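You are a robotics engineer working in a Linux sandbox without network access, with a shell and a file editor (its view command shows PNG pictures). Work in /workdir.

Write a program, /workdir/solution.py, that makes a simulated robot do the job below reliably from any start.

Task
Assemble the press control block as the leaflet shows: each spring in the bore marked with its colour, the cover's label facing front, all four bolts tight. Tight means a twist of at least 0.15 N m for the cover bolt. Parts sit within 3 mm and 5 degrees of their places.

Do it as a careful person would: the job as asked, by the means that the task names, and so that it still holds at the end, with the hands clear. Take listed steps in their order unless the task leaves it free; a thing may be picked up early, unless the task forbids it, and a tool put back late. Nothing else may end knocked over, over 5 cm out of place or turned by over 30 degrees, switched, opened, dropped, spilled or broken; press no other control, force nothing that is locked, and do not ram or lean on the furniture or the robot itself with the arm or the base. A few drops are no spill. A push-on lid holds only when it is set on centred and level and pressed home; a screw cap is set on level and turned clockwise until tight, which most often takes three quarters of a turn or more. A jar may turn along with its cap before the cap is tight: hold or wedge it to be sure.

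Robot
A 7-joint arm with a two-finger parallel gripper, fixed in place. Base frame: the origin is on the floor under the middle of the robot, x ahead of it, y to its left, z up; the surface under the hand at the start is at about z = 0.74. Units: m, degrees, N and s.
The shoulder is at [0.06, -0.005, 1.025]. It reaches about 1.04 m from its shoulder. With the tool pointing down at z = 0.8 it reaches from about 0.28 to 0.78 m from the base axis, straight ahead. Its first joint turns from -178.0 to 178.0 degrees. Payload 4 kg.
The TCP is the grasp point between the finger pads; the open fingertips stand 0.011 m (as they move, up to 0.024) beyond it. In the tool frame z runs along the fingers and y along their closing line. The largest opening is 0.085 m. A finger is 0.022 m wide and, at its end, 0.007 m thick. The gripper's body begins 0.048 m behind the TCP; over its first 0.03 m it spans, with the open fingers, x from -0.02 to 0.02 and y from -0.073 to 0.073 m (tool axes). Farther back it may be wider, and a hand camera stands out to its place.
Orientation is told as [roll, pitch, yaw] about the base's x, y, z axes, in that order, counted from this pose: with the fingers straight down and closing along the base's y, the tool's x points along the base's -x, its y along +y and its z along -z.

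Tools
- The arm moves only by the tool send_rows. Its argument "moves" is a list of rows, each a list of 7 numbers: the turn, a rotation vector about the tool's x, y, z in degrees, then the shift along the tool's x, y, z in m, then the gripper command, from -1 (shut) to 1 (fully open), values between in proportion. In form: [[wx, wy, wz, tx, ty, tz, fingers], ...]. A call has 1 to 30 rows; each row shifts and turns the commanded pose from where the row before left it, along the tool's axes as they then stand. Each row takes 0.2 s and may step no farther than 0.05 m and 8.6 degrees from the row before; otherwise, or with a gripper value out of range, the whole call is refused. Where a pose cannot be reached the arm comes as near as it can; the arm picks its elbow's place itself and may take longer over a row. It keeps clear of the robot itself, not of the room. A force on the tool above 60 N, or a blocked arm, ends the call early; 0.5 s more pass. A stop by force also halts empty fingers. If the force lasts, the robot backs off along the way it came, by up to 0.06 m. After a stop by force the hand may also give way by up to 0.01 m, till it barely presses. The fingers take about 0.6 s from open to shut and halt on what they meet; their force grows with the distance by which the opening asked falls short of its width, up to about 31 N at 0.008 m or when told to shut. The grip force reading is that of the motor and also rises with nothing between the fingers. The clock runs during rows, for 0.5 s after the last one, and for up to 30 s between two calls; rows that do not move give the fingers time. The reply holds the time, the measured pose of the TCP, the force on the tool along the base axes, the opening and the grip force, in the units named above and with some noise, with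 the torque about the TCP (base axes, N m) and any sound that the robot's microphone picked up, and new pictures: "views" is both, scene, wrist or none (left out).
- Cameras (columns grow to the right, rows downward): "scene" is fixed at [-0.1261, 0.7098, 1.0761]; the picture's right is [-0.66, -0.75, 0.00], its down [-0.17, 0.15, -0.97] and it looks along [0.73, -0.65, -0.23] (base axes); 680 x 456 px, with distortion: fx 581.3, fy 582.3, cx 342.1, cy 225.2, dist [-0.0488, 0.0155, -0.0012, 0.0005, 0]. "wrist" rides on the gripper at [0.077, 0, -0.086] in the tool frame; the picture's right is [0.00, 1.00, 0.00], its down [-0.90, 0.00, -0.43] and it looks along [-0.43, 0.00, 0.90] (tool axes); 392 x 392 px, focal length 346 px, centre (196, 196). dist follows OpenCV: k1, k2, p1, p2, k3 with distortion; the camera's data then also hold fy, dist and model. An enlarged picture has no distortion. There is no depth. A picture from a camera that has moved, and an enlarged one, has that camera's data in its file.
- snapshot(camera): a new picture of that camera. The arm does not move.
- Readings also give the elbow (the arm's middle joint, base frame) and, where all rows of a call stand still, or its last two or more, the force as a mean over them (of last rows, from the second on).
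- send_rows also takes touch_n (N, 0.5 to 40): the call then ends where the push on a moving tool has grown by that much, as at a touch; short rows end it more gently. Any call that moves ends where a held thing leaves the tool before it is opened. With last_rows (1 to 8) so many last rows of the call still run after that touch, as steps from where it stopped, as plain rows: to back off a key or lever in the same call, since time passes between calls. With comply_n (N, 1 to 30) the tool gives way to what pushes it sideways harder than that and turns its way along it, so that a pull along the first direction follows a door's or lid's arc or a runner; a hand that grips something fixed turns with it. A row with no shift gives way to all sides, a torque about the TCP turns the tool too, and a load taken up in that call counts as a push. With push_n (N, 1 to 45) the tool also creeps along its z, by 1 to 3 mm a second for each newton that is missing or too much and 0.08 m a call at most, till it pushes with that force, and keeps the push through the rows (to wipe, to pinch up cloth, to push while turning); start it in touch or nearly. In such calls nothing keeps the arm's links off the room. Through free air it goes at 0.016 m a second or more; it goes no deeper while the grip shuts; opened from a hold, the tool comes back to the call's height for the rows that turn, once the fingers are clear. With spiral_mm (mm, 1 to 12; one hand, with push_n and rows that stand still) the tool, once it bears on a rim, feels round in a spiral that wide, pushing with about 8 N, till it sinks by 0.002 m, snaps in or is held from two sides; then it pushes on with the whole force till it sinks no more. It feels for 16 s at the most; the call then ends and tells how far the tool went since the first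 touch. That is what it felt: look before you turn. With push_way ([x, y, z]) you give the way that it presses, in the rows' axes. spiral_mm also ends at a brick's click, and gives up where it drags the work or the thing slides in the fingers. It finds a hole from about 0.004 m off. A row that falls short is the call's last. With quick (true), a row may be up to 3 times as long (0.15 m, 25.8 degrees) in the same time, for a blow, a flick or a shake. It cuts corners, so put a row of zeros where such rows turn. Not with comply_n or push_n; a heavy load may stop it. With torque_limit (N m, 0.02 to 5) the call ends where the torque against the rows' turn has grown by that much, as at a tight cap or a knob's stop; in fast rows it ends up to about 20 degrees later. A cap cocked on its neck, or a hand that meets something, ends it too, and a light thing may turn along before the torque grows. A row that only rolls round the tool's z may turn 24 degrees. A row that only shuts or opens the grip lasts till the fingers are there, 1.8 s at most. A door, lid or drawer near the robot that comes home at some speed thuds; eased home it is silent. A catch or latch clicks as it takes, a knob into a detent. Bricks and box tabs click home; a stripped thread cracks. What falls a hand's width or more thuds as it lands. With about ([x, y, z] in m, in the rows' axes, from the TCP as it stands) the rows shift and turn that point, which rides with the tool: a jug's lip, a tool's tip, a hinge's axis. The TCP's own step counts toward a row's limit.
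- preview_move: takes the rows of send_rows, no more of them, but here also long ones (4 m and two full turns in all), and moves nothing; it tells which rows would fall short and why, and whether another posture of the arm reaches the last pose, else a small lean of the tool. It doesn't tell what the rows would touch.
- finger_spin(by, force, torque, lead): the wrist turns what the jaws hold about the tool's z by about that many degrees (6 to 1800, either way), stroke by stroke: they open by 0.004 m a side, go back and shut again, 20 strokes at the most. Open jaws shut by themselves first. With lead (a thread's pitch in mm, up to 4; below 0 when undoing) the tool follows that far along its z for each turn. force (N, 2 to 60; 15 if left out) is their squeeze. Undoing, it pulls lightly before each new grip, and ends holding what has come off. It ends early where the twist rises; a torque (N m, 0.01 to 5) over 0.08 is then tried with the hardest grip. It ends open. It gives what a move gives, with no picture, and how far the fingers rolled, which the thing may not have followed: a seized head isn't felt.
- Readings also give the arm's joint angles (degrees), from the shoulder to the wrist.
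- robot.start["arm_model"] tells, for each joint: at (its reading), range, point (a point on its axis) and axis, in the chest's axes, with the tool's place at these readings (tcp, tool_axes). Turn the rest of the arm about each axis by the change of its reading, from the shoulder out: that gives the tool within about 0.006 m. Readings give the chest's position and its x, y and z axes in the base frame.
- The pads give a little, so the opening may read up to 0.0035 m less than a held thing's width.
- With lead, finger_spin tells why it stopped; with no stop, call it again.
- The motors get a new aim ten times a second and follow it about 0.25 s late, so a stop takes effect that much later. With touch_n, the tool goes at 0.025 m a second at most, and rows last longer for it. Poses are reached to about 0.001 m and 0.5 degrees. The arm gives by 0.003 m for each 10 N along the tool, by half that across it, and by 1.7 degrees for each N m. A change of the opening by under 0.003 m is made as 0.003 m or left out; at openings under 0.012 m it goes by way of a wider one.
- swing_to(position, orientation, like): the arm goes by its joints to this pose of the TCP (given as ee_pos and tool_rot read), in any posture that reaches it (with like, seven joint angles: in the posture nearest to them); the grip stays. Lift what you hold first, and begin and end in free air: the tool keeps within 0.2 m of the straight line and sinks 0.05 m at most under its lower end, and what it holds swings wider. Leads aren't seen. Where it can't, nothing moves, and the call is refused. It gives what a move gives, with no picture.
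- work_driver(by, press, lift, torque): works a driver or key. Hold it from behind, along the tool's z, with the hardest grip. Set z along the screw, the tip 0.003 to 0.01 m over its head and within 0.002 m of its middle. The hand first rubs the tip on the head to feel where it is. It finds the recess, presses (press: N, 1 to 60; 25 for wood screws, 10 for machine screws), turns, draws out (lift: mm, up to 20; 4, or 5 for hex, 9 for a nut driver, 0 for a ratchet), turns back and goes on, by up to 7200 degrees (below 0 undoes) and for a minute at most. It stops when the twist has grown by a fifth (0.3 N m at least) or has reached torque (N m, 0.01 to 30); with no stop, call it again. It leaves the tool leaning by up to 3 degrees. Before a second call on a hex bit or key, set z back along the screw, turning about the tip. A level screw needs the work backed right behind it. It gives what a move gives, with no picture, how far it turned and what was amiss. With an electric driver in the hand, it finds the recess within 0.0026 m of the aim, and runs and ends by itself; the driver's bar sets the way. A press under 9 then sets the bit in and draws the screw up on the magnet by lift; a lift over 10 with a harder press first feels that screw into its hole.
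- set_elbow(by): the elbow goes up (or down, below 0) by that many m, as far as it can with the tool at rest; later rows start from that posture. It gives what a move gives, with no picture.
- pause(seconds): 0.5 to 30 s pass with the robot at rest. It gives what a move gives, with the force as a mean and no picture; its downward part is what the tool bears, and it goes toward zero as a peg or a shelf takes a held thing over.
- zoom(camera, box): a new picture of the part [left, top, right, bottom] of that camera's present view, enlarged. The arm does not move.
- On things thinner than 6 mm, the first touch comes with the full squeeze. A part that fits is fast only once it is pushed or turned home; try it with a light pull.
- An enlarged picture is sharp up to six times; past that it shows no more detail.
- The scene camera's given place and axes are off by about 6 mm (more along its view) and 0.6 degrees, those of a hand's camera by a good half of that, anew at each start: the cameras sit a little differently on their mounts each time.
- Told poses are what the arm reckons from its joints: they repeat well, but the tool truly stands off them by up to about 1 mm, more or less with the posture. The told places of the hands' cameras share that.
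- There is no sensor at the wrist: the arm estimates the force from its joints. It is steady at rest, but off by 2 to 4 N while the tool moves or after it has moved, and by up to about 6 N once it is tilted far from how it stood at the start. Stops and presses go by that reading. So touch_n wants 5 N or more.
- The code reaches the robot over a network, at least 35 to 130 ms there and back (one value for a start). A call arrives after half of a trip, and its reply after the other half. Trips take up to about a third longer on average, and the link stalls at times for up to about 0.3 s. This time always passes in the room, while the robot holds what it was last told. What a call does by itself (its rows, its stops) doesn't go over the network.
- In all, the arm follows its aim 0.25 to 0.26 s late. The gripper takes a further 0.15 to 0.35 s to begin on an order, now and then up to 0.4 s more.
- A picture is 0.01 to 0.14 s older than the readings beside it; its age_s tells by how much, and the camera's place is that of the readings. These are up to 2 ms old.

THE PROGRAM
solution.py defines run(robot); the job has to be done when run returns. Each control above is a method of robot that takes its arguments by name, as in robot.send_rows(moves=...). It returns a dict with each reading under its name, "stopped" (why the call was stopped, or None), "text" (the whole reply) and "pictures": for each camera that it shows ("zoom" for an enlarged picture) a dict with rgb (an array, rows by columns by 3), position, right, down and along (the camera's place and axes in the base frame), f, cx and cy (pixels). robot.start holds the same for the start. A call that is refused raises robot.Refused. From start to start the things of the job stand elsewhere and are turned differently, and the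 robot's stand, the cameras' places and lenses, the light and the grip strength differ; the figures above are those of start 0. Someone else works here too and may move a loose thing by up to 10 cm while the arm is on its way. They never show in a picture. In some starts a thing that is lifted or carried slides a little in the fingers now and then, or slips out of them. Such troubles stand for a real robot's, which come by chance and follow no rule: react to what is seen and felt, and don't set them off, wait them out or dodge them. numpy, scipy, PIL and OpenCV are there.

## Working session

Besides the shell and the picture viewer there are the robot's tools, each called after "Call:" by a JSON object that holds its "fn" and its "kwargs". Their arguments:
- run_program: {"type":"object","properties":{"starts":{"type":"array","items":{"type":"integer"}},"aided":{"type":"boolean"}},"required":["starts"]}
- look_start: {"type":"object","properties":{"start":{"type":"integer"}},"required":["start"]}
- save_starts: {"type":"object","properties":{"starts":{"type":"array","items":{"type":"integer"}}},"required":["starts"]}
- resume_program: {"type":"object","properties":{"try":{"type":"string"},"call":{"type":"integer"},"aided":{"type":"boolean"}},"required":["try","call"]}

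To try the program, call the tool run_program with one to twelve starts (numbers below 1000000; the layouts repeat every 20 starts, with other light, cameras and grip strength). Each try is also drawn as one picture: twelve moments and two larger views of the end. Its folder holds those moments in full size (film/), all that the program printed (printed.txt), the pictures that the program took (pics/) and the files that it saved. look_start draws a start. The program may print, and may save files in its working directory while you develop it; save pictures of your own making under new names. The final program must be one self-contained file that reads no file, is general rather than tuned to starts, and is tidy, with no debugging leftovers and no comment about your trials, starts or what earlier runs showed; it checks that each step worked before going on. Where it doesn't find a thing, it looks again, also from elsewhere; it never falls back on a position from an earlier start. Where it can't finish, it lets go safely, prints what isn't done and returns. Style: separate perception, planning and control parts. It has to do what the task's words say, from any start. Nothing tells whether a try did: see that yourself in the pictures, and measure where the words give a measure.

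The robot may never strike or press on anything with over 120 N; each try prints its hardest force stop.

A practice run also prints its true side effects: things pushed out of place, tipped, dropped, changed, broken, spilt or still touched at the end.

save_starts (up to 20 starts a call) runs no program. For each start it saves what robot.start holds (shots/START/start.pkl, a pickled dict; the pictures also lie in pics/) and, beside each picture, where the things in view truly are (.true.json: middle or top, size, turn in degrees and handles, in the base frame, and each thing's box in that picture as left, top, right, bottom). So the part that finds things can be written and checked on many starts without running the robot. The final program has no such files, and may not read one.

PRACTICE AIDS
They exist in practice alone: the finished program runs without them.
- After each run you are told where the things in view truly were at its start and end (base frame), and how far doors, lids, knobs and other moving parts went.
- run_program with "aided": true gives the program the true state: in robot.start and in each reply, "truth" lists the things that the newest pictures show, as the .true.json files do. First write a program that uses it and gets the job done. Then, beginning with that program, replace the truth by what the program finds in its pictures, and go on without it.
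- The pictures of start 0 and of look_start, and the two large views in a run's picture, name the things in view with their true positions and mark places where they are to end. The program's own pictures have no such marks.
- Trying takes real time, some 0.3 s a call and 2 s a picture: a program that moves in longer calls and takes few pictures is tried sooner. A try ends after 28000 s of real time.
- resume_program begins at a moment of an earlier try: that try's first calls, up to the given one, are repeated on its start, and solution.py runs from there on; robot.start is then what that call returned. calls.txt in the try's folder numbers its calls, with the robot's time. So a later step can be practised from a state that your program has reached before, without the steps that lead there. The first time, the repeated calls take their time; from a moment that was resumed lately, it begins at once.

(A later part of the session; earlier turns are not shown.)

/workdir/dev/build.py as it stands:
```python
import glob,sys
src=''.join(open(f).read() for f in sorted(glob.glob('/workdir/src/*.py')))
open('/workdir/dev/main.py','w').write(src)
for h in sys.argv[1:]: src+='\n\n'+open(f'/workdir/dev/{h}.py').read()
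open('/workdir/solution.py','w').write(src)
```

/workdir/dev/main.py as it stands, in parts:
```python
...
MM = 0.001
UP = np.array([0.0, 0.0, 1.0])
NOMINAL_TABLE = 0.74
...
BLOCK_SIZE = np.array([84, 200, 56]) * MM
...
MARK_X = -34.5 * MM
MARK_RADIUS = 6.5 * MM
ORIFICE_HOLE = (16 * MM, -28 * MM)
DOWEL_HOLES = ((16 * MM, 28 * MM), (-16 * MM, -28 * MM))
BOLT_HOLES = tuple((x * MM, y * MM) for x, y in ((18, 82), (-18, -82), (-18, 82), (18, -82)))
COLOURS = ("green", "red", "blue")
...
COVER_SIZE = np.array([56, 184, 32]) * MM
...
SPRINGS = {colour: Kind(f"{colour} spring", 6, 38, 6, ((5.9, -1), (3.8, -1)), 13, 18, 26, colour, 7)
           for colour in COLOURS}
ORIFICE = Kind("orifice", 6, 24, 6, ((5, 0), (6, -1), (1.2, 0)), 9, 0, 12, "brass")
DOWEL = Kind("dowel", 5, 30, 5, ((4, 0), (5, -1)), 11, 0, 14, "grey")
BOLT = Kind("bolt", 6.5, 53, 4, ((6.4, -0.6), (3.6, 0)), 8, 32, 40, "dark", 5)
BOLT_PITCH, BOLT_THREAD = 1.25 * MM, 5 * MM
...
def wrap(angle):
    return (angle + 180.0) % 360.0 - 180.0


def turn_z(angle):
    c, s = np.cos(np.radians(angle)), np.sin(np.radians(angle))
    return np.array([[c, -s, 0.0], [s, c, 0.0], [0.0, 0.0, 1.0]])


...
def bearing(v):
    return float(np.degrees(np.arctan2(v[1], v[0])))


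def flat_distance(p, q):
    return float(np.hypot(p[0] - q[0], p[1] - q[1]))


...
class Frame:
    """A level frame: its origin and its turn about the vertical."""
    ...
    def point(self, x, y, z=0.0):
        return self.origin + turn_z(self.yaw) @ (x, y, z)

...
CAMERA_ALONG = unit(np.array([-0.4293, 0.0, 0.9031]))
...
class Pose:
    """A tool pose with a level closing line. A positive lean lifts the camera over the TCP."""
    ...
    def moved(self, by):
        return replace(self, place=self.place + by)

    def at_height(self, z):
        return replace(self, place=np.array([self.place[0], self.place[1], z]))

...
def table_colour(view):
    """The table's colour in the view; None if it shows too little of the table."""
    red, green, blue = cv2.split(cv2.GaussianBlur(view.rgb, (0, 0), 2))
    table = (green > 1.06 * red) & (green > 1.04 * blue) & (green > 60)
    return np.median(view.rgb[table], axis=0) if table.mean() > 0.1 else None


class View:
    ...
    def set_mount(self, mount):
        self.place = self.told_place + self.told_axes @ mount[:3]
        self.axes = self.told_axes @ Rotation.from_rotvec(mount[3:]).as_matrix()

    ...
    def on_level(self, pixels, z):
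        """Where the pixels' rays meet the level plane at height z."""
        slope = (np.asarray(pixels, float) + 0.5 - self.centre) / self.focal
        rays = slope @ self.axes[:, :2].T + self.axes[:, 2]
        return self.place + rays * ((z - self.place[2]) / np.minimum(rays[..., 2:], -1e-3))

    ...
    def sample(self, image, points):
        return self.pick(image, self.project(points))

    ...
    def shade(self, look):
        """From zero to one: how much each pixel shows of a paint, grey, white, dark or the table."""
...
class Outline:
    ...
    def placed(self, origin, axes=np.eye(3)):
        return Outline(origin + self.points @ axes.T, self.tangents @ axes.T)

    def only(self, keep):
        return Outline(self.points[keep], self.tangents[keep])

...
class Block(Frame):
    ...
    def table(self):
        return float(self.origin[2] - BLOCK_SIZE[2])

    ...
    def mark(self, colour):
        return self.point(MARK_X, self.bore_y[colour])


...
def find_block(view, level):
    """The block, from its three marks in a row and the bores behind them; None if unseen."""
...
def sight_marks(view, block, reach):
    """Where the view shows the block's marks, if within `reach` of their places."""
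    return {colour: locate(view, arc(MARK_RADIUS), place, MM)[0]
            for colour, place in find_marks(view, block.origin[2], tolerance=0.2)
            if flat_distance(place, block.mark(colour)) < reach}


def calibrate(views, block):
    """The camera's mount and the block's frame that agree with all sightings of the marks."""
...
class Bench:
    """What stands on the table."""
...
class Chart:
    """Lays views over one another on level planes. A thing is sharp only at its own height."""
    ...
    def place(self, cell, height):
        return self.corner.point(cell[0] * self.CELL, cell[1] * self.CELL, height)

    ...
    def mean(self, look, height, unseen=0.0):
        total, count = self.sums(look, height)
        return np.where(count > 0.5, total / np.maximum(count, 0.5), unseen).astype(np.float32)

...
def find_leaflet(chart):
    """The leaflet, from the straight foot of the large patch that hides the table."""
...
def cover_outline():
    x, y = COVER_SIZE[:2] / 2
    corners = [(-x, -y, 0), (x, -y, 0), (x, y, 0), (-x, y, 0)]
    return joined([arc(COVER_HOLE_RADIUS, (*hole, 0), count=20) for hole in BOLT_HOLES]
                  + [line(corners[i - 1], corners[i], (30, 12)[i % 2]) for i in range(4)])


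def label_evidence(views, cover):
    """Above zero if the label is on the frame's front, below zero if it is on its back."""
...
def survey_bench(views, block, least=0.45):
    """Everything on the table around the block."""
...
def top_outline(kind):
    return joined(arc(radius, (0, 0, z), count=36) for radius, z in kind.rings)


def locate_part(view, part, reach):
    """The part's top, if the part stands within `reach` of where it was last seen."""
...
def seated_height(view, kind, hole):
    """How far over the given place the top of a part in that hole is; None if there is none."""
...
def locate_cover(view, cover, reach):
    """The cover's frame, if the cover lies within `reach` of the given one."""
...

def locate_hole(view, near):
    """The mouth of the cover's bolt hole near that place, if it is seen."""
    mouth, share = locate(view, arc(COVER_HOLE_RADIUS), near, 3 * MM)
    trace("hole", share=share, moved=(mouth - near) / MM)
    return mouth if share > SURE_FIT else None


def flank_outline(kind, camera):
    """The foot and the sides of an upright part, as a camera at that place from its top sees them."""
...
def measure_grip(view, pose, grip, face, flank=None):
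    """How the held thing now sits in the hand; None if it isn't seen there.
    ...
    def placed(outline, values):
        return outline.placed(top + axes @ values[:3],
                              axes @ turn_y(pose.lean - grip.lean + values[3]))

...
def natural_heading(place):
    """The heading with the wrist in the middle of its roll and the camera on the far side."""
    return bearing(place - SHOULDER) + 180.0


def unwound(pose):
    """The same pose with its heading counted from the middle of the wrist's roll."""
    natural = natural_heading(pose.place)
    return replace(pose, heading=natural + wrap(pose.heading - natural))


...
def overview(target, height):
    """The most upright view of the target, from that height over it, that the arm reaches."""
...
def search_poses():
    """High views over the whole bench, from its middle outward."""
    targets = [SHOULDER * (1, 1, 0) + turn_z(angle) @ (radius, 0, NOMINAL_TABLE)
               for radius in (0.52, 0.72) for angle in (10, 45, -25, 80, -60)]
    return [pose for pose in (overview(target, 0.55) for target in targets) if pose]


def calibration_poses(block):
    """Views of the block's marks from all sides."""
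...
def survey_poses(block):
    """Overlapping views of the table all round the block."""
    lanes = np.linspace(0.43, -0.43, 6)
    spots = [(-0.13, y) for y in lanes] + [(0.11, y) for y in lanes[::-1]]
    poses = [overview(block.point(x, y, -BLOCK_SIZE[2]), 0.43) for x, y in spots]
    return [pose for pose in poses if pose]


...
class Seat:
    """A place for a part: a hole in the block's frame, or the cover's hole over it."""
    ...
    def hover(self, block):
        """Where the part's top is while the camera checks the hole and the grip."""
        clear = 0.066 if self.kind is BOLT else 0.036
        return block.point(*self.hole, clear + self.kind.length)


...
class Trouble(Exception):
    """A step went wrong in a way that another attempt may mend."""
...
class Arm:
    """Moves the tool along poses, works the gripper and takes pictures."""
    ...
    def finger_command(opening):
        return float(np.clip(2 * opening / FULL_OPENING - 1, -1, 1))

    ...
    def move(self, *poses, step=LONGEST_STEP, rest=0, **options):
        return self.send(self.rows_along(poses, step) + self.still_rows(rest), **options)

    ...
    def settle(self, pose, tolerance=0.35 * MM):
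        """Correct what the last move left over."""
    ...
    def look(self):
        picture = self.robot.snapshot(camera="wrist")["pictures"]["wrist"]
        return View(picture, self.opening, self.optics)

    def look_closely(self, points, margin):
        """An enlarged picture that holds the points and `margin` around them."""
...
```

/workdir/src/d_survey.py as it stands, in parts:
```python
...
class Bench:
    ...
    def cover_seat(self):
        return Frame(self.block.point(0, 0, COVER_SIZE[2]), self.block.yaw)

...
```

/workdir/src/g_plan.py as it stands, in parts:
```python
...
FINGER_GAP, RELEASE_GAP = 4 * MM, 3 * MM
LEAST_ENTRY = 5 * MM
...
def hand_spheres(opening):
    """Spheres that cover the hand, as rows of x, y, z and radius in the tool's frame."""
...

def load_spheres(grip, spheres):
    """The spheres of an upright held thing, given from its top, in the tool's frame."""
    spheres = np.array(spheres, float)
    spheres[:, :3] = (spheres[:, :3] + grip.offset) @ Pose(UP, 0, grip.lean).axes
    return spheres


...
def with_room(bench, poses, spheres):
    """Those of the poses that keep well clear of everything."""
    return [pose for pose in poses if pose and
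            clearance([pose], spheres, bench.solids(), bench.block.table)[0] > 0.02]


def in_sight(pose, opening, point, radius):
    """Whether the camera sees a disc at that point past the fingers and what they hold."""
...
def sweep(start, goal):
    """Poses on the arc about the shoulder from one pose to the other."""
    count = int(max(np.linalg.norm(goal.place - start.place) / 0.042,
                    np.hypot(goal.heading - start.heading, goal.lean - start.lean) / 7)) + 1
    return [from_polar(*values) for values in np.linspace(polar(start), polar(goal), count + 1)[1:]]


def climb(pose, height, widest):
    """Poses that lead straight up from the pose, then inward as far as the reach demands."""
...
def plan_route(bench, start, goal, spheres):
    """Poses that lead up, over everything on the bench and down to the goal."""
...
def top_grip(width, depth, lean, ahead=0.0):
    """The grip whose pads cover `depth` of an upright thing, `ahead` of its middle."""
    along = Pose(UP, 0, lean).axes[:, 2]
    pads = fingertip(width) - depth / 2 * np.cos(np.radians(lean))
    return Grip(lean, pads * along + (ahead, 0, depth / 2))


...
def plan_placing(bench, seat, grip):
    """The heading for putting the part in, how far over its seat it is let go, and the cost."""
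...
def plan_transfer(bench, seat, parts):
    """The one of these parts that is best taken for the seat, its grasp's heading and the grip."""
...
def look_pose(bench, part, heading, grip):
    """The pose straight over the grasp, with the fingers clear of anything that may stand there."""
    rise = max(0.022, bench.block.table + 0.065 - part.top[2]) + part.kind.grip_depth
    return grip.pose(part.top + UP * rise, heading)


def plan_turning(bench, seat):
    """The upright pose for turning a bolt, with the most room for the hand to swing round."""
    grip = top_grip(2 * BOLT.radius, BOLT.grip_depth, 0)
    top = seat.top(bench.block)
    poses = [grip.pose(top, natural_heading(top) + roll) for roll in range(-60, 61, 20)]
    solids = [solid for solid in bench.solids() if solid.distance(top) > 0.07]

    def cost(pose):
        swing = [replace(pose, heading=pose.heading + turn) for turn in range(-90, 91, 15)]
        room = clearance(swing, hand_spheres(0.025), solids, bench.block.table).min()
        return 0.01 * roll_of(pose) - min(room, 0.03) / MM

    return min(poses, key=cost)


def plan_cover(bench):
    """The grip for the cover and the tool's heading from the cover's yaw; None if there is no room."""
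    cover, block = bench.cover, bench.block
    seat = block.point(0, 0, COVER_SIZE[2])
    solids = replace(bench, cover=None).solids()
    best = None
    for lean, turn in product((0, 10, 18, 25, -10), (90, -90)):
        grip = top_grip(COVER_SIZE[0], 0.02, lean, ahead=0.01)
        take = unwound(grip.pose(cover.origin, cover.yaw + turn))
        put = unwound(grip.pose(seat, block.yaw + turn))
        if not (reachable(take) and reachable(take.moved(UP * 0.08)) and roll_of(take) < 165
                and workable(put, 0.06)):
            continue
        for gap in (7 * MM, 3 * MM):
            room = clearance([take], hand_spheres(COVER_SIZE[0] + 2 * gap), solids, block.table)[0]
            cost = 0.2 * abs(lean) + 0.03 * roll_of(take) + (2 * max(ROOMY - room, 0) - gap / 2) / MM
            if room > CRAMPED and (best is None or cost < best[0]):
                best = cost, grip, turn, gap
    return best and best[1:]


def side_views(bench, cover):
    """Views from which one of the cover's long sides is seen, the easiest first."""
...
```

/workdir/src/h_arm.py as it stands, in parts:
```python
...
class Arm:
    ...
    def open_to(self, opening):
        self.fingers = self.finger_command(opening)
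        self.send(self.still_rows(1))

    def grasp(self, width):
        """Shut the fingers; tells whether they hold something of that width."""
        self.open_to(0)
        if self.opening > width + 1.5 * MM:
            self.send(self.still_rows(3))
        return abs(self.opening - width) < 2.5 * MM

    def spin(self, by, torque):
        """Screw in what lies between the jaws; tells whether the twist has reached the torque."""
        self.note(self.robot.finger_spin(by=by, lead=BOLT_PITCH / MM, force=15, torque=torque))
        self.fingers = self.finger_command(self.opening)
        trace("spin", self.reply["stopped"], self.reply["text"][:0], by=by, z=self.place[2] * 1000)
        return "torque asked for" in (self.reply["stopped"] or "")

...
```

```bash
cd /workdir; python3 - <<'E'
s=open('src/g_plan.py').read()
a=s.index('def plan_turning'); b=s.index('def plan_cover')
s=s[:a]+s[b:]
s=s.replace('''def plan_cover(bench):''','''def assembly_seats(block):
    """The seats of what goes under the cover, in the leaflet's order."""
    bores = [((0.0, block.bore_y[colour]), colour) for colour in COLOURS]
    return ([Seat(kind, hole, f"{kind.name} in the {colour} bore")
             for kind in (CAGE, POPPET) for hole, colour in bores]
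            + [Seat(SPRINGS[colour], hole, f"{colour} spring") for hole, colour in bores]
            + [Seat(ORIFICE, ORIFICE_HOLE, "orifice")]
            + [Seat(DOWEL, hole, f"dowel {number}") for number, hole in enumerate(DOWEL_HOLES, 1)])


def bolt_seats():
    """The bolts' seats, crosswise."""
    return [Seat(BOLT, hole, f"bolt {number}") for number, hole in enumerate(BOLT_HOLES, 1)]


def plan_cover(bench):''')
open('src/g_plan.py','w').write(s)
E
cat > src/i_job.py <<'E'
# ======================================================================================
# The job
# ======================================================================================

TOUCH = 8.0
TIGHTENING_TORQUES = (0.25, 0.3)
ATTEMPTS = 5


@dataclass
class Load:
    """What the hand holds: its width, its spheres from its top, the grip and where it was taken."""
    width: float
    spheres: list
    grip: Grip
    home: np.ndarray
    heading: float


class Job:
    """Leads the arm through the leaflet's steps, and checks each of them."""

    def __init__(self, robot):
        self.arm = Arm(robot)
        self.bench = None
        self.load = None
        self.refuted = []
        self.stale = True

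    # ---- Moving about ----

    def spheres(self):
        hand = hand_spheres(self.arm.opening)
        return np.vstack([hand, load_spheres(self.load.grip, self.load.spheres)]) if self.load else hand

    def travel(self, goal):
        *way, _ = plan_route(self.bench, self.arm.pose, goal, self.spheres())
        if way:
            self.arm.move(*way)
        self.arm.move(goal, rest=1)
        self.arm.settle(goal, tolerance=4 * MM)

    def view_from(self, pose):
        self.travel(pose)
        return self.arm.look()

    def rise(self):
        """Go up, over the leaflet's height."""
        pose = self.arm.pose
        self.arm.move(*climb(pose, NOMINAL_TABLE + 0.2, 0.62))
        self.arm.move(*climb(self.arm.pose, NOMINAL_TABLE + 0.36, 0.55))

    # ---- Finding things ----

    def search_block(self):
        self.rise()
        for pose in search_poses():
            self.arm.move(pose, rest=1)
            view = self.arm.look()
            colour = table_colour(view)
            if colour is not None:
                self.arm.optics.table_rgb = view.table_rgb = colour
                if block := find_block(view, NOMINAL_TABLE + BLOCK_SIZE[2]):
                    return block
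        raise Trouble("the block is not to be seen")

    def survey_views(self):
        views = []
        for pose in survey_poses(self.bench.block):
            self.arm.move(*sweep(self.arm.pose, pose), rest=1)
            views.append(self.arm.look())
        return views

    def explore(self):
        """Find the block, learn the camera's mount from it and take stock of the table."""
        self.bench = Bench(self.search_block())
        views = self.survey_views()
        self.bench.leaflet = find_leaflet(Chart(views, self.bench.block))
        poses = with_room(self.bench, calibration_poses(self.bench.block), self.spheres())
        result = calibrate([self.view_from(pose) for pose in poses], self.bench.block)
        if len(poses) < 4 or not result:
            raise Trouble("the sightings of the block disagree")
        self.arm.optics.mount, self.bench.block = result
        for view in views:
            view.set_mount(self.arm.optics.mount)
        self.take_stock(views, least=0.45)

    def take_stock(self, views, least):
        self.bench = survey_bench(views, self.bench, least)
        self.bench.parts = [part for part in self.bench.parts if part.score > 0.6 or not any(
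            part.kind is other.kind and flat_distance(part.top, other.top) < 5 * MM
            for other in self.refuted)]
        self.stale = False
        trace("stock", [(p.kind.name, np.round(p.top[:2], 3).tolist()) for p in self.bench.parts])

    def survey_again(self):
        self.find_block_again()
        self.rise()
        self.take_stock(self.survey_views(), least=0.35)

    def find_block_again(self):
        """Look round the block's last place, and take on the place where it is now."""
        block, bench = self.bench.block, self.bench
        spots = [(0, 0), (-0.1, 0.1), (-0.1, -0.1), (0, 0.18), (0, -0.18), (0.1, 0)]
        poses = [overview(block.point(x + MARK_X, y), 0.36) for x, y in spots]
        views = []
        for pose in with_room(bench, poses, self.spheres()):
            views.append(self.view_from(pose))
            found = block_under_cover(views[-1], block) if bench.covered else find_block(
                views[-1], block.origin[2])
            if found and found.bore_y == block.bore_y:
                trace("block", moved=(found.origin - block.origin) / MM, yaw=found.yaw - block.yaw)
                bench.block = replace(found, yaw=block.yaw + wrap(found.yaw - block.yaw))
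                return
        raise Trouble("the block is not to be seen")

    def find_part(self, part, pose):
        """Pin the part down from the pose, or else from straight above."""
        self.travel(pose)
        top = locate_part(self.arm.look_closely(part.top, part.kind.radius + 0.012), part, 9 * MM)
        if top is None:
            for above in with_room(self.bench, [overview(part.top, 0.24)], self.spheres()):
                self.travel(above)
                top = locate_part(self.arm.look_closely(part.top, 0.035), part, 0.014)
        if top is None:
            self.bench.parts.remove(part)
            self.refuted.append(part)
            raise Trouble(f"the {part.kind.name} is not where it was")
        part.top = top

    # ---- Handling ----

    def take(self, load, gap):
        """Come straight down on the thing, with a gap on either side, and grip it."""
        pose = load.grip.pose(load.home, load.heading)
        if self.arm.move(pose, touch_n=TOUCH):
            raise Trouble("the fingers met something on their way down")
        self.arm.settle(pose, tolerance=0.5 * MM)
        if not self.arm.grasp(load.width):
            self.arm.open_to(load.width + 2 * gap)
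            raise Trouble("the fingers did not close on it")
        self.load = load
        trace("took", width=self.arm.opening * 1000)

    def let_go(self):
        self.arm.open_to(self.load.width + 2 * RELEASE_GAP)
        self.load = None

    def put_back(self):
        load = self.load
        self.travel(load.grip.pose(load.home + UP * 0.05, load.heading))
        self.arm.move(load.grip.pose(load.home, load.heading), touch_n=TOUCH)
        self.let_go()

    def sight_block(self, view):
        """Correct the block's place by its marks in the view; tells whether they were there."""
        block = self.bench.block
        marks = sight_marks(view, block, reach=3.5 * MM)
        if marks:
            shift = np.mean([place - block.mark(colour) for colour, place in marks.items()], axis=0)
            trace("marks", n=len(marks), shift=shift / MM)
            block.origin = block.origin + shift
        return bool(marks)

    # ---- The round parts ----

    def fetch(self, seat):
        kind = seat.kind
        width = 2 * kind.radius
        plan = plan_transfer(self.bench, seat, [p for p in self.bench.parts if p.kind is kind])
        if not plan:
            raise Trouble(f"no {kind.name} is seen where the fingers have room")
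        part, heading, grip = plan
        self.arm.fingers = self.arm.finger_command(width + 2 * FINGER_GAP)
        self.find_part(part, look_pose(self.bench, part, heading, grip))
        _, heading, grip = plan_transfer(self.bench, seat, [part]) or plan
        trace("plan", seat.name, lean=grip.lean, roll=heading - natural_heading(part.top), top=part.top * 1000)
        self.travel(look_pose(self.bench, part, heading, grip))
        self.bench.parts.remove(part)
        self.take(Load(width, part_spheres(kind), grip, part.top, heading), FINGER_GAP)

    def aim(self, seat):
        """Bring the held part over its hole; gives the heading and how far over the seat it is let go."""
        kind, load = seat.kind, self.load
        for _ in range(3):
            block = self.bench.block
            placing = plan_placing(self.bench, seat, load.grip)
            if not placing:
                raise Trouble("the fingers have no room at its seat")
            heading, drop, _ = placing
            top = seat.hover(block)
            self.travel(load.grip.pose(top, heading))
            mouth = block.point(*seat.hole, kind.mouth)
            marks = [block.mark(colour) for colour in COLOURS if kind is not BOLT
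                     and in_sight(self.arm.pose, load.width, block.mark(colour), MARK_RADIUS)]
            marks = sorted(marks, key=lambda mark: flat_distance(mark, mouth))[:1]
            view = self.arm.look_closely([top, mouth, *marks], kind.radius)
            pose = self.arm.pose
            measure_grip(view, pose, load.grip, top_outline(kind), flank_outline(
                kind, (view.place - load.grip.top(pose)) @ turn_z(pose.heading)))
            trace("HAND", kind.name, top=load.grip.top(pose) * 1000, heading=pose.heading)
            if kind is BOLT:
                seen = locate_hole(view, mouth)
                if seen is not None:
                    block.origin = block.origin + seen - mouth
                    return heading, drop
            elif self.sight_block(view):
                return heading, drop
            self.find_block_again()
        raise Trouble("its hole is not to be seen")

    def insert(self, seat):
        kind, load = seat.kind, self.load
        for attempt in range(3):
            heading, drop = self.aim(seat)
            block = self.bench.block
            mouth = block.point(*seat.hole, kind.mouth + kind.length)
            self.arm.move(load.grip.pose(mouth + UP * 0.012, heading), rest=1)
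            touched = self.arm.move(load.grip.pose(seat.top(block) + UP * drop, heading), touch_n=TOUCH)
            entry = mouth[2] - load.grip.top(self.arm.pose)[2]
            trace("insert", touched=touched, entry=entry / MM, drop=drop / MM, force=self.arm.reply["ft_force"])
            if entry > LEAST_ENTRY - 1.5 * MM:
                return self.let_go()
        raise Trouble("it does not go into its hole")

    def check_seated(self, seat):
        kind, top = seat.kind, seat.top(self.bench.block)
        pose = self.arm.pose
        self.arm.move(pose.moved(UP * 0.03), rest=1)
        height = seated_height(self.arm.look_closely(top, kind.radius + 0.012), kind, top)
        trace("SEAT", kind.name, top=top * 1000)

    def fit_part(self, seat):
        self.fetch(seat)
        self.insert(seat)
        self.check_seated(seat)
        self.bench.filled.append(seat)

    # ---- The cover ----

    def read_label(self):
        """Turn the cover's frame so that the label is seen on its front."""
        cover, seen = self.bench.cover, []
        for _ in range(4):
            poses = [pose for pose in side_views(self.bench, cover) if not any(
                abs(wrap(bearing(pose.axes @ CAMERA_ALONG) - other)) < 80 for other in seen[-1:])]
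            if not poses:
                break
            seen.append(bearing(poses[0].axes @ CAMERA_ALONG))
            view = self.view_from(poses[0])
            cover = locate_cover(view, cover, 8 * MM)
            if not cover:
                raise Trouble("the cover is not where it was")
            evidence = label_evidence([view], cover)
            trace("label", evidence=evidence)
            if abs(evidence) > 0.15:
                self.bench.cover = replace(cover, yaw=wrap(cover.yaw + 180 * (evidence < 0)))
                return
        raise Trouble("the cover's label is not to be seen")

    def fetch_cover(self):
        if not self.bench.cover:
            raise Trouble("the cover is not to be seen")
        self.read_label()
        plan = plan_cover(self.bench)
        if not plan:
            raise Trouble("the fingers have no room at the cover")
        grip, turn, gap = plan
        cover = self.bench.cover
        self.arm.fingers = self.arm.finger_command(COVER_SIZE[0] + 2 * gap)
        view = self.view_from(unwound(grip.pose(cover.origin + UP * 0.06, cover.yaw + turn)))
        cover = locate_cover(view, cover, 6 * MM)
        if not cover:
            raise Trouble("the cover is not where it was")
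        home = np.r_[cover.origin[:2], self.bench.block.table + COVER_SIZE[2]]
        pose = unwound(grip.pose(home, cover.yaw + turn))
        self.arm.move(pose.moved(UP * 0.04))
        self.bench.cover = None
        self.take(Load(COVER_SIZE[0], cover_spheres(), grip, home, pose.heading), gap)
        return turn

    def fit_cover(self):
        turn, load = self.fetch_cover(), self.load
        load = self.load
        for attempt in range(3):
            block = self.bench.block
            aside = unwound(load.grip.pose(block.point(0.04, 0, 0.04 + COVER_SIZE[2]), block.yaw + turn))
            view = self.view_from(aside)
            trace("HAND", "cover", top=load.grip.top(self.arm.pose) * 1000, heading=aside.heading)
            measure_grip(view, self.arm.pose, load.grip, held_cover_outline(view, self.arm.pose, load.grip))
            if not self.sight_block(view):
                self.find_block_again()
                continue
            seat = self.bench.cover_seat.origin
            self.arm.move(load.grip.pose(seat + UP * 0.036, aside.heading), rest=1)
            self.arm.settle(load.grip.pose(seat + UP * 0.036, aside.heading))
            touched = self.arm.move(load.grip.pose(seat - UP * MM, aside.heading), touch_n=1.5 * TOUCH)
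            left = load.grip.top(self.arm.pose)[2] - seat[2]
            trace("cover on", touched=touched, left=left / MM, force=self.arm.reply["ft_force"])
            if left < 3 * MM:
                break
        else:
            raise Trouble("the cover does not go on")
        self.let_go()
        self.arm.move(self.arm.pose.moved(UP * 0.06), rest=1)
        locate_cover(self.arm.look(), self.bench.cover_seat, 4 * MM)
        self.bench.covered = True

    # ---- The bolts ----

    def tighten(self, seat):
        block = self.bench.block
        grip = top_grip(2 * BOLT.radius, BOLT.grip_depth - 1.2 * MM, 0)
        top = seat.top(block)
        heading = natural_heading(top)
        self.arm.fingers = self.arm.finger_command(2 * (BOLT.radius + FINGER_GAP))
        self.travel(grip.pose(top + UP * 0.03, heading))
        view = self.arm.look_closely(top, 0.02)
        height = seated_height(view, BOLT, top)
        trace("SEAT", "bolt", top=top * 1000)
        pose = grip.pose(top, heading)
        lowest = pose.place[2] - BOLT_THREAD - 0.6 * MM
        if self.arm.move(pose, touch_n=TOUCH):
            raise Trouble("the fingers met something on their way down")
        for torque in TIGHTENING_TORQUES:
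            for _ in range(6):
                pose = replace(self.arm.pose.at_height(max(self.arm.place[2], lowest + 0.8 * MM)), lean=0)
                self.arm.settle(Pose(np.r_[top[:2], pose.place[2]], pose.heading))
                if self.arm.spin(360 * (self.arm.place[2] - lowest) / BOLT_PITCH, torque):
                    break
            else:
                raise Trouble("it does not come tight")
        self.arm.move(self.arm.pose.moved(UP * 0.03), rest=1)
        seated_height(self.arm.look_closely(top, 0.02), BOLT, top - UP * BOLT_THREAD)
        trace("SEAT", "tight bolt", top=top * 1000)

    # ---- The whole ----

    def recover(self):
        if self.load:
            self.put_back()
        self.stale = True

    def attempt(self, name, step, *arguments):
        """Do the step; after a trouble, make all safe, look at the bench anew and try again."""
        for _ in range(ATTEMPTS):
            try:
                if self.stale and step != self.explore:
                    self.survey_again()
                step(*arguments)
                return True
            except Dropped as trouble:
                print(f"{name}: {trouble}")
                self.load = None
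                self.stale = True
                trace("DROPPED")
            except Trouble as trouble:
                print(f"{name}: {trouble}")
                self.recover()
        return False

    def run(self):
        if not self.attempt("survey", self.explore):
            return
        steps = [(seat.name, self.fit_part, seat) for seat in assembly_seats(self.bench.block)]
        steps += [("cover", self.fit_cover)]
        steps += [(seat.name, self.fit_part, seat) for seat in bolt_seats()]
        steps += [(f"tightening {seat.name}", self.tighten, seat) for seat in bolt_seats()]
        while steps and self.attempt(*steps[0]):
            steps.pop(0)
        self.rise()
        print("Not done: " + ", ".join(step[0] for step in steps) if steps else "The block is assembled.")


def run(robot):
    Job(robot).run()
E
python3 - <<'E'
s=open('/workdir/src/g_plan.py').read()
s=s.replace('''def load_spheres(grip''','''def part_spheres(kind):
    return [(0, 0, -z, kind.radius) for z in np.linspace(kind.radius, kind.length - kind.radius, 4)]


def cover_spheres():
    """With the cover's length along x, as it lies in the hand."""
    width, length, height = COVER_SIZE
    return [(x, y, z, 0) for x in np.linspace(-length / 2, length / 2, 13)
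            for y in (-width / 2, 0, width / 2) for z in (0, -height)]


def load_spheres(grip''')
open('/workdir/src/g_plan.py','w').write(s)
s=open('/workdir/src/e_close.py').read()
s=s.replace('''def locate_hole(view''','''def block_under_cover(view, block):
    """The block, from the cover that lies on it; None if unseen."""
    level = block.origin[2] + COVER_SIZE[2]
    mask = (cv2.blur(view.shade("blue") * view.clear, (3, 3)) > 0.6).astype(np.uint8)
    for rim in cv2.findContours(mask, cv2.RETR_EXTERNAL, cv2.CHAIN_APPROX_SIMPLE)[0]:
        points = view.on_level(rim[:, 0], level)[:, :2].astype(np.float32)
        middle, (across, along), angle = cv2.minAreaRect(points)
        if across > along:
            across, along, angle = along, across, angle + 90
        if np.all(np.abs(np.array([across, along]) - COVER_SIZE[:2]) < 0.02):
            yaw = block.yaw + wrap(2 * (angle - block.yaw)) / 2
            cover = locate_cover(view, Frame(np.r_[middle, level], yaw), 0.012)
            if cover and abs(cover.origin[2] - level) < 0.012:
                return replace(block, origin=np.r_[cover.origin[:2], block.origin[2]], yaw=cover.yaw)
    return None


def held_cover_outline(view, pose, grip):
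    """What the camera sees of the held cover's top, in level axes turned by the heading."""
    outline = cover_outline().placed(np.zeros(3), turn_z(90))
    points = outline.placed(grip.top(pose), turn_z(pose.heading)).points
    return outline.only(view.sample(view.clear, points) > 0.9)


def locate_hole(view''')
open('/workdir/src/e_close.py','w').write(s)
E
cat > dev/h_debug.py <<'E'
import time as _time, traceback as _tb
_S={'truth':[],'t':0,'n':0,'t0':_time.time()}
_NAME={'cage':'valve cage','poppet':'hollow poppet','dowel':'dowel pin','orifice':'brass orifice','bolt':'cover bolt','tight bolt':'cover bolt','cover':'control cover',**{f'{c} spring':f'{c} poppet spring' for c in COLOURS}}
_log=open('trace.txt','w')
def _out(*a):
    print('%.0f p%d'%(_S['t'],_S['n']),*a,file=_log,flush=True)
def trace(*words,**values):
    extra=''
    if words[0] in('HAND','SEAT') and _S['truth']:
        T=[t for t in _S['truth'] if _NAME[words[1]] in t['name']]
        if T:
            top=values['top']/1000; t=min(T,key=lambda t:np.linalg.norm(t['centre']-top))
            L=next((k.length for k in (CAGE,POPPET,DOWEL,ORIFICE,BOLT,*SPRINGS.values()) if words[1].endswith(k.name)),.032)
            d=(np.array(t['centre'])+UP*L/2-top)@turn_z(values.get('heading',0))*1000
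            extra='TRUE d=%s tilt=%s yaw=%s'%(np.round(d,1).tolist(),t.get('tilt'),t.get('yaw'))
    _out(*words,*['%s=%s'%(k,np.round(np.array(v,float),2).tolist()) for k,v in values.items()],extra)
class _Spy:
    def __init__(s,r): s.r=r; s.start=r.start; s.Refused=r.Refused
    def __getattr__(s,name):
        f=getattr(s.r,name)
        def call(**k):
            r=f(**k)
            if r.get('pictures'): _S['n']+=1; _S['truth']=r.get('truth') or []
            _S['t']=r.get('time',_S['t'])
            if r.get('stopped') and 'as was asked' not in r['stopped']: _out('STOP',name,r['stopped'],r.get('ee_pos'),r.get('grip_width'))
            for key in r:
                if 'sound' in key or 'heard' in key: _out('SOUND',key,r[key])
            return r
        return call
_run=run
_print=print
def print(*a,**k):
    if 'file' not in k: _out('PRINT',*a)
    _print(*a,**k)
def run(robot):
    try: _run(_Spy(robot))
    except Exception: _print(_tb.format_exc()[-900:]); _out(_tb.format_exc())
    _print('sim %.0f real %.0f pics %d'%(_S['t'],_time.time()-_S['t0'],_S['n']))
E
sed -i 's/        turn, load = self.fetch_cover(), self.load/        turn = self.fetch_cover()/' src/i_job.py
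python3 dev/build.py h_debug; python3 -c "import solution"; python3 -m pyflakes dev/main.py 2>&1 | head
```

```text
python3.13: No module named pyflakes
```

Call:
{"fn": "run_program", "kwargs": {"starts": [0,1,2,3], "aided": true}}

```text
start 0: the program ran to its end; ended at 1274 s after 396 calls; force stops 0; side effects: none; picture: runs/019_start0/film.png
truly, at the start (base frame, m): valve cage middle [0.666, 0.271, 0.767], turned -66.0 degrees; hollow poppet middle [0.434, 0.325, 0.767], turned -10.0 degrees; green poppet spring middle [0.605, 0.335, 0.766], turned -90.0 degrees; valve cage middle [0.682, 0.334, 0.767], turned 115.0 degrees; hollow poppet middle [0.68, 0.412, 0.767], turned -100.0 degrees; red poppet spring middle [0.605, 0.427, 0.766], turned -90.0 degrees; valve cage middle [0.359, 0.377, 0.767], turned 57.0 degrees; hollow poppet middle [0.453, 0.199, 0.767], turned -92.0 degrees; blue poppet spring middle [0.605, 0.381, 0.766], turned -90.0 degrees; dowel pin middle [0.717, 0.024, 0.755], turned -172.0 degrees; dowel pin middle [0.711, -0.098, 0.755], turned -154.0 degrees; brass orifice middle [0.513, 0.109, 0.752], turned 154.0 degrees; blue control cover middle [0.492, -0.079, 0.756], turned 47.0 degrees; cover bolt middle [0.625, -0.16, 0.771], turned -90.0 degrees; cover bolt middle [0.625, -0.202, 0.771], turned -90.0 degrees; cover bolt middle [0.625, -0.244, 0.771], turned -90.0 degrees
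truly, at the end (base frame, m): blue control cover middle [0.58, 0.15, 0.812], turned -91.0 degrees; cover bolt middle [0.598, 0.068, 0.814], turned 12.0 degrees; cover bolt middle [0.562, 0.232, 0.809], turned 49.0 degrees; cover bolt middle [0.562, 0.068, 0.809], turned 40.0 degrees; cover bolt middle [0.598, 0.232, 0.809], turned 95.0 degrees; steel press block middle [0.58, 0.15, 0.768], turned -90.0 degrees; press control leaflet middle [0.862, 0.281, 0.873], turned -89.0 degrees; red hex key middle [0.535, -0.26, 0.785], turned -90.0 degrees
 steps and self.attempt(*steps[0]):
                    ~~~~~~~~~~~~^^^^^^^^^^^
  File "solution.py", line 1780, in attempt
    step(*arguments)
    ~~~~^^^^^^^^^^^^
  File "solution.py", line 1759, in tighten
    if self.arm.spin(360 * (self.arm.place[2] - lowest) / BOLT_PITCH, torque):
       ~~~~~~~~~~~~~^^^^^^^^^^^^^^^^^^^^^^^^^^^^^^^^^^^^^^^^^^^^^^^^^^^^^^^^^
  File "solution.py", line 1408, in spin
    self.note(self.robot.finger_spin(by=by, lead=BOLT_PITCH / MM, force=15, torque=torque))
              ~~~~~~~~~~~~~~~~~~~~~~^^^^^^^^^^^^^^^^^^^^^^^^^^^^^^^^^^^^^^^^^^^^^^^^^^^^^^
  File "solution.py", line 1830, in call
    r=f(**k)
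           ~~~~~~~~~~~~^^
Refused: 1833.657239971952 is not a number from -1800 to 1800

sim 1274 real 3976 pics 80

start 1: the program ran to its end; ended at 963 s after 433 calls; force stops 0; side effects: none; picture: runs/019_start1/film.png
truly, at the start (base frame, m): valve cage middle [0.397, 0.27, 0.767], turned 119.0 degrees; hollow poppet middle [0.44, 0.363, 0.767], turned 18.0 degrees; green poppet spring middle [0.659, 0.174, 0.759], turned -38.0 degrees; valve cage middle [0.469, 0.131, 0.767], turned 98.0 degrees; hollow poppet middle [0.493, 0.377, 0.767], turned -101.0 degrees; red poppet spring middle [0.605, 0.327, 0.766], turned -90.0 degrees; valve cage middle [0.537, 0.235, 0.767], turned -142.0 degrees; hollow poppet middle [0.84, 0.381, 0.767], turned -127.0 degrees; blue poppet spring middle [0.605, 0.281, 0.766], turned -90.0 degrees; dowel pin middle [0.458, -0.204, 0.755], turned 56.0 degrees; dowel pin middle [0.585, -0.078, 0.755], turned -1.0 degrees; brass orifice middle [0.558, -0.424, 0.752], turned 96.0 degrees; blue control cover middle [0.553, -0.216, 0.756], turned -82.0 degrees; cover bolt middle [0.625, -0.26, 0.771], turned -90.0 degrees; cover bolt middle [0.625, -0.302, 0.771], turned -90.0 degrees; cover bolt middle [0.625, -0.344, 0.771], turned -90.0 degrees
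truly, at the end (base frame, m): blue control cover middle [0.581, 0.05, 0.812], turned -90.0 degrees; cover bolt middle [0.598, -0.032, 0.814], turned -149.0 degrees; cover bolt middle [0.562, 0.132, 0.814], turned 45.0 degrees; cover bolt middle [0.562, -0.032, 0.814], turned -114.0 degrees; cover bolt middle [0.598, 0.132, 0.809], turned 35.0 degrees; steel press block middle [0.58, 0.05, 0.768], turned -90.0 degrees; press control leaflet middle [0.838, -0.013, 0.873], turned -103.0 degrees
dowel 2: it does not go into its hole
dowel 2: the dowel is not where it was
 steps and self.attempt(*steps[0]):
                    ~~~~~~~~~~~~^^^^^^^^^^^
  File "solution.py", line 1780, in attempt
    step(*arguments)
    ~~~~^^^^^^^^^^^^
  File "solution.py", line 1759, in tighten
    if self.arm.spin(360 * (self.arm.place[2] - lowest) / BOLT_PITCH, torque):
       ~~~~~~~~~~~~~^^^^^^^^^^^^^^^^^^^^^^^^^^^^^^^^^^^^^^^^^^^^^^^^^^^^^^^^^
  File "solution.py", line 1408, in spin
    self.note(self.robot.finger_spin(by=by, lead=BOLT_PITCH / MM, force=15, torque=torque))
              ~~~~~~~~~~~~~~~~~~~~~~^^^^^^^^^^^^^^^^^^^^^^^^^^^^^^^^^^^^^^^^^^^^^^^^^^^^^^
  File "solution.py", line 1830, in call
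    r=f(**k)
           ~~~~~~~~~~~~^^
Refused: 2451.542459004457 is not a number from -1800 to 1800

sim 963 real 2898 pics 105

start 2: the program ran to its end; ended at 305 s after 257 calls; force stops 0; side effects: none; picture: runs/019_start2/film.png
truly, at the start (base frame, m): valve cage middle [0.662, 0.38, 0.767], turned -160.0 degrees; hollow poppet middle [0.612, 0.465, 0.767], turned 168.0 degrees; green poppet spring middle [0.504, 0.05, 0.759], turned -29.0 degrees; valve cage middle [0.692, 0.162, 0.767], turned 121.0 degrees; hollow poppet middle [0.502, 0.215, 0.767], turned -71.0 degrees; red poppet spring middle [0.605, 0.227, 0.766], turned -90.0 degrees; valve cage middle [0.452, 0.123, 0.767], turned 153.0 degrees; hollow poppet middle [0.486, -0.058, 0.767], turned 174.0 degrees; blue poppet spring middle [0.605, 0.181, 0.766], turned -90.0 degrees; dowel pin middle [0.692, -0.344, 0.755], turned -160.0 degrees; dowel pin middle [0.708, -0.425, 0.755], turned -169.0 degrees; brass orifice middle [0.467, -0.138, 0.752], turned 141.0 degrees; blue control cover middle [0.457, -0.315, 0.756], turned -125.0 degrees; cover bolt middle [0.625, -0.36, 0.771], turned -90.0 degrees; cover bolt middle [0.625, -0.402, 0.771], turned -90.0 degrees; cover bolt middle [0.625, -0.444, 0.771], turned -90.0 degrees
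truly, at the end (base frame, m): valve cage middle [0.58, -0.05, 0.779], turned 77.0 degrees; hollow poppet middle [0.612, 0.465, 0.767], turned 168.0 degrees; green poppet spring middle [0.504, 0.05, 0.759], turned -29.0 degrees; valve cage middle [0.724, 0.218, 0.756], turned 151.0 degrees; hollow poppet middle [0.502, 0.215, 0.767], turned -71.0 degrees; red poppet spring middle [0.605, 0.227, 0.766], turned -90.0 degrees; valve cage middle [0.58, 0.007, 0.779], turned -135.0 degrees; hollow poppet middle [0.486, -0.058, 0.767], turned 174.0 degrees; blue poppet spring middle [0.605, 0.181, 0.766], turned -90.0 degrees; dowel pin middle [0.692, -0.344, 0.755], turned -160.0 degrees; dowel pin middle [0.708, -0.425, 0.755], turned -169.0 degrees; brass orifice middle [0.467, -0.138, 0.752], turned 141.0 degrees; blue control cover middle [0.457, -0.315, 0.756], turned -125.0 degrees; cover bolt middle [0.625, -0.36, 0.771], turned -90.0 degrees; cover bolt middle [0.625, -0.402, 0.771], turned -90.0 degrees; cover bolt middle [0.625, -0.444, 0.771], turned -90.0 degrees
cage in the green bore: it slipped out of the fingers
cage in the blue bore: the cage is not where it was
cage in the blue bore: the arm falls short of its pose
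cage in the blue bore: the arm falls short of its pose
cage in the blue bore: the arm falls short of its pose
cage in the blue bore: the arm falls short of its pose
Not done: cage in the blue bore, poppet in the green bore, poppet in the red bore, poppet in the blue bore, green spring, red spring, blue spring, orifice, dowel 1, dowel 2, cover, bolt 1, bolt 2, bolt 3, bolt 4, tightening bolt 1, tightening bolt 2, tightening bolt 3, tightening bolt 4
sim 305 real 663 pics 94

start 3: the program ran to its end; ended at 463 s after 344 calls; force stops 0; side effects: none; picture: runs/019_start3/film.png
truly, at the start (base frame, m): valve cage middle [0.402, 0.187, 0.767], turned -72.0 degrees; hollow poppet middle [0.733, 0.233, 0.767], turned -101.0 degrees; green poppet spring middle [0.605, 0.235, 0.766], turned -90.0 degrees; valve cage middle [0.769, 0.317, 0.767], turned 27.0 degrees; hollow poppet middle [0.786, 0.233, 0.767], turned -49.0 degrees; red poppet spring middle [0.605, 0.327, 0.766], turned -90.0 degrees; valve cage middle [0.686, 0.146, 0.767], turned 9.0 degrees; hollow poppet middle [0.494, 0.232, 0.767], turned 70.0 degrees; blue poppet spring middle [0.605, 0.281, 0.766], turned -90.0 degrees; dowel pin middle [0.504, 0.041, 0.755], turned 61.0 degrees; dowel pin middle [0.653, -0.074, 0.755], turned -93.0 degrees; brass orifice middle [0.679, -0.065, 0.752], turned 62.0 degrees; blue control cover middle [0.438, -0.072, 0.756], turned -81.0 degrees; cover bolt middle [0.625, -0.26, 0.771], turned -90.0 degrees; cover bolt middle [0.625, -0.302, 0.771], turned -90.0 degrees; cover bolt middle [0.625, -0.344, 0.771], turned -90.0 degrees
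truly, at the end (base frame, m): valve cage middle [0.58, 0.051, 0.779], turned -17.0 degrees; hollow poppet middle [0.58, 0.051, 0.787], turned -25.0 degrees; green poppet spring middle [0.58, 0.106, 0.803], turned -14.0 degrees; valve cage middle [0.58, -0.006, 0.779], turned 93.0 degrees; hollow poppet middle [0.579, -0.006, 0.787], turned -157.0 degrees; red poppet spring middle [0.58, 0.051, 0.803], turned -36.0 degrees; valve cage middle [0.58, 0.106, 0.779], turned 86.0 degrees; hollow poppet middle [0.58, 0.106, 0.787], turned 129.0 degrees; blue poppet spring middle [0.579, -0.006, 0.803], turned 156.0 degrees; dowel pin middle [0.596, 0.078, 0.795], turned 13.0 degrees; brass orifice middle [0.596, 0.022, 0.796], turned 140.0 degrees; blue control cover middle [0.438, -0.072, 0.756], turned -81.0 degrees; cover bolt middle [0.625, -0.26, 0.771], turned -90.0 degrees; cover bolt middle [0.625, -0.302, 0.771], turned -90.0 degrees; cover bolt middle [0.625, -0.344, 0.771], turned -90.0 degrees; cover bolt middle [0.625, -0.386, 0.771], turned -90.0 degrees
dowel 2: it slipped out of the fingers
dowel 2: the dowel is not where it was
dowel 2: the dowel is not where it was
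dowel 2: no dowel is seen where the fingers have room
dowel 2: no dowel is seen where the fingers have room
Not done: dowel 2, cover, bolt 1, bolt 2, bolt 3, bolt 4, tightening bolt 1, tightening bolt 2, tightening bolt 3, tightening bolt 4
sim 463 real 1047 pics 109
```

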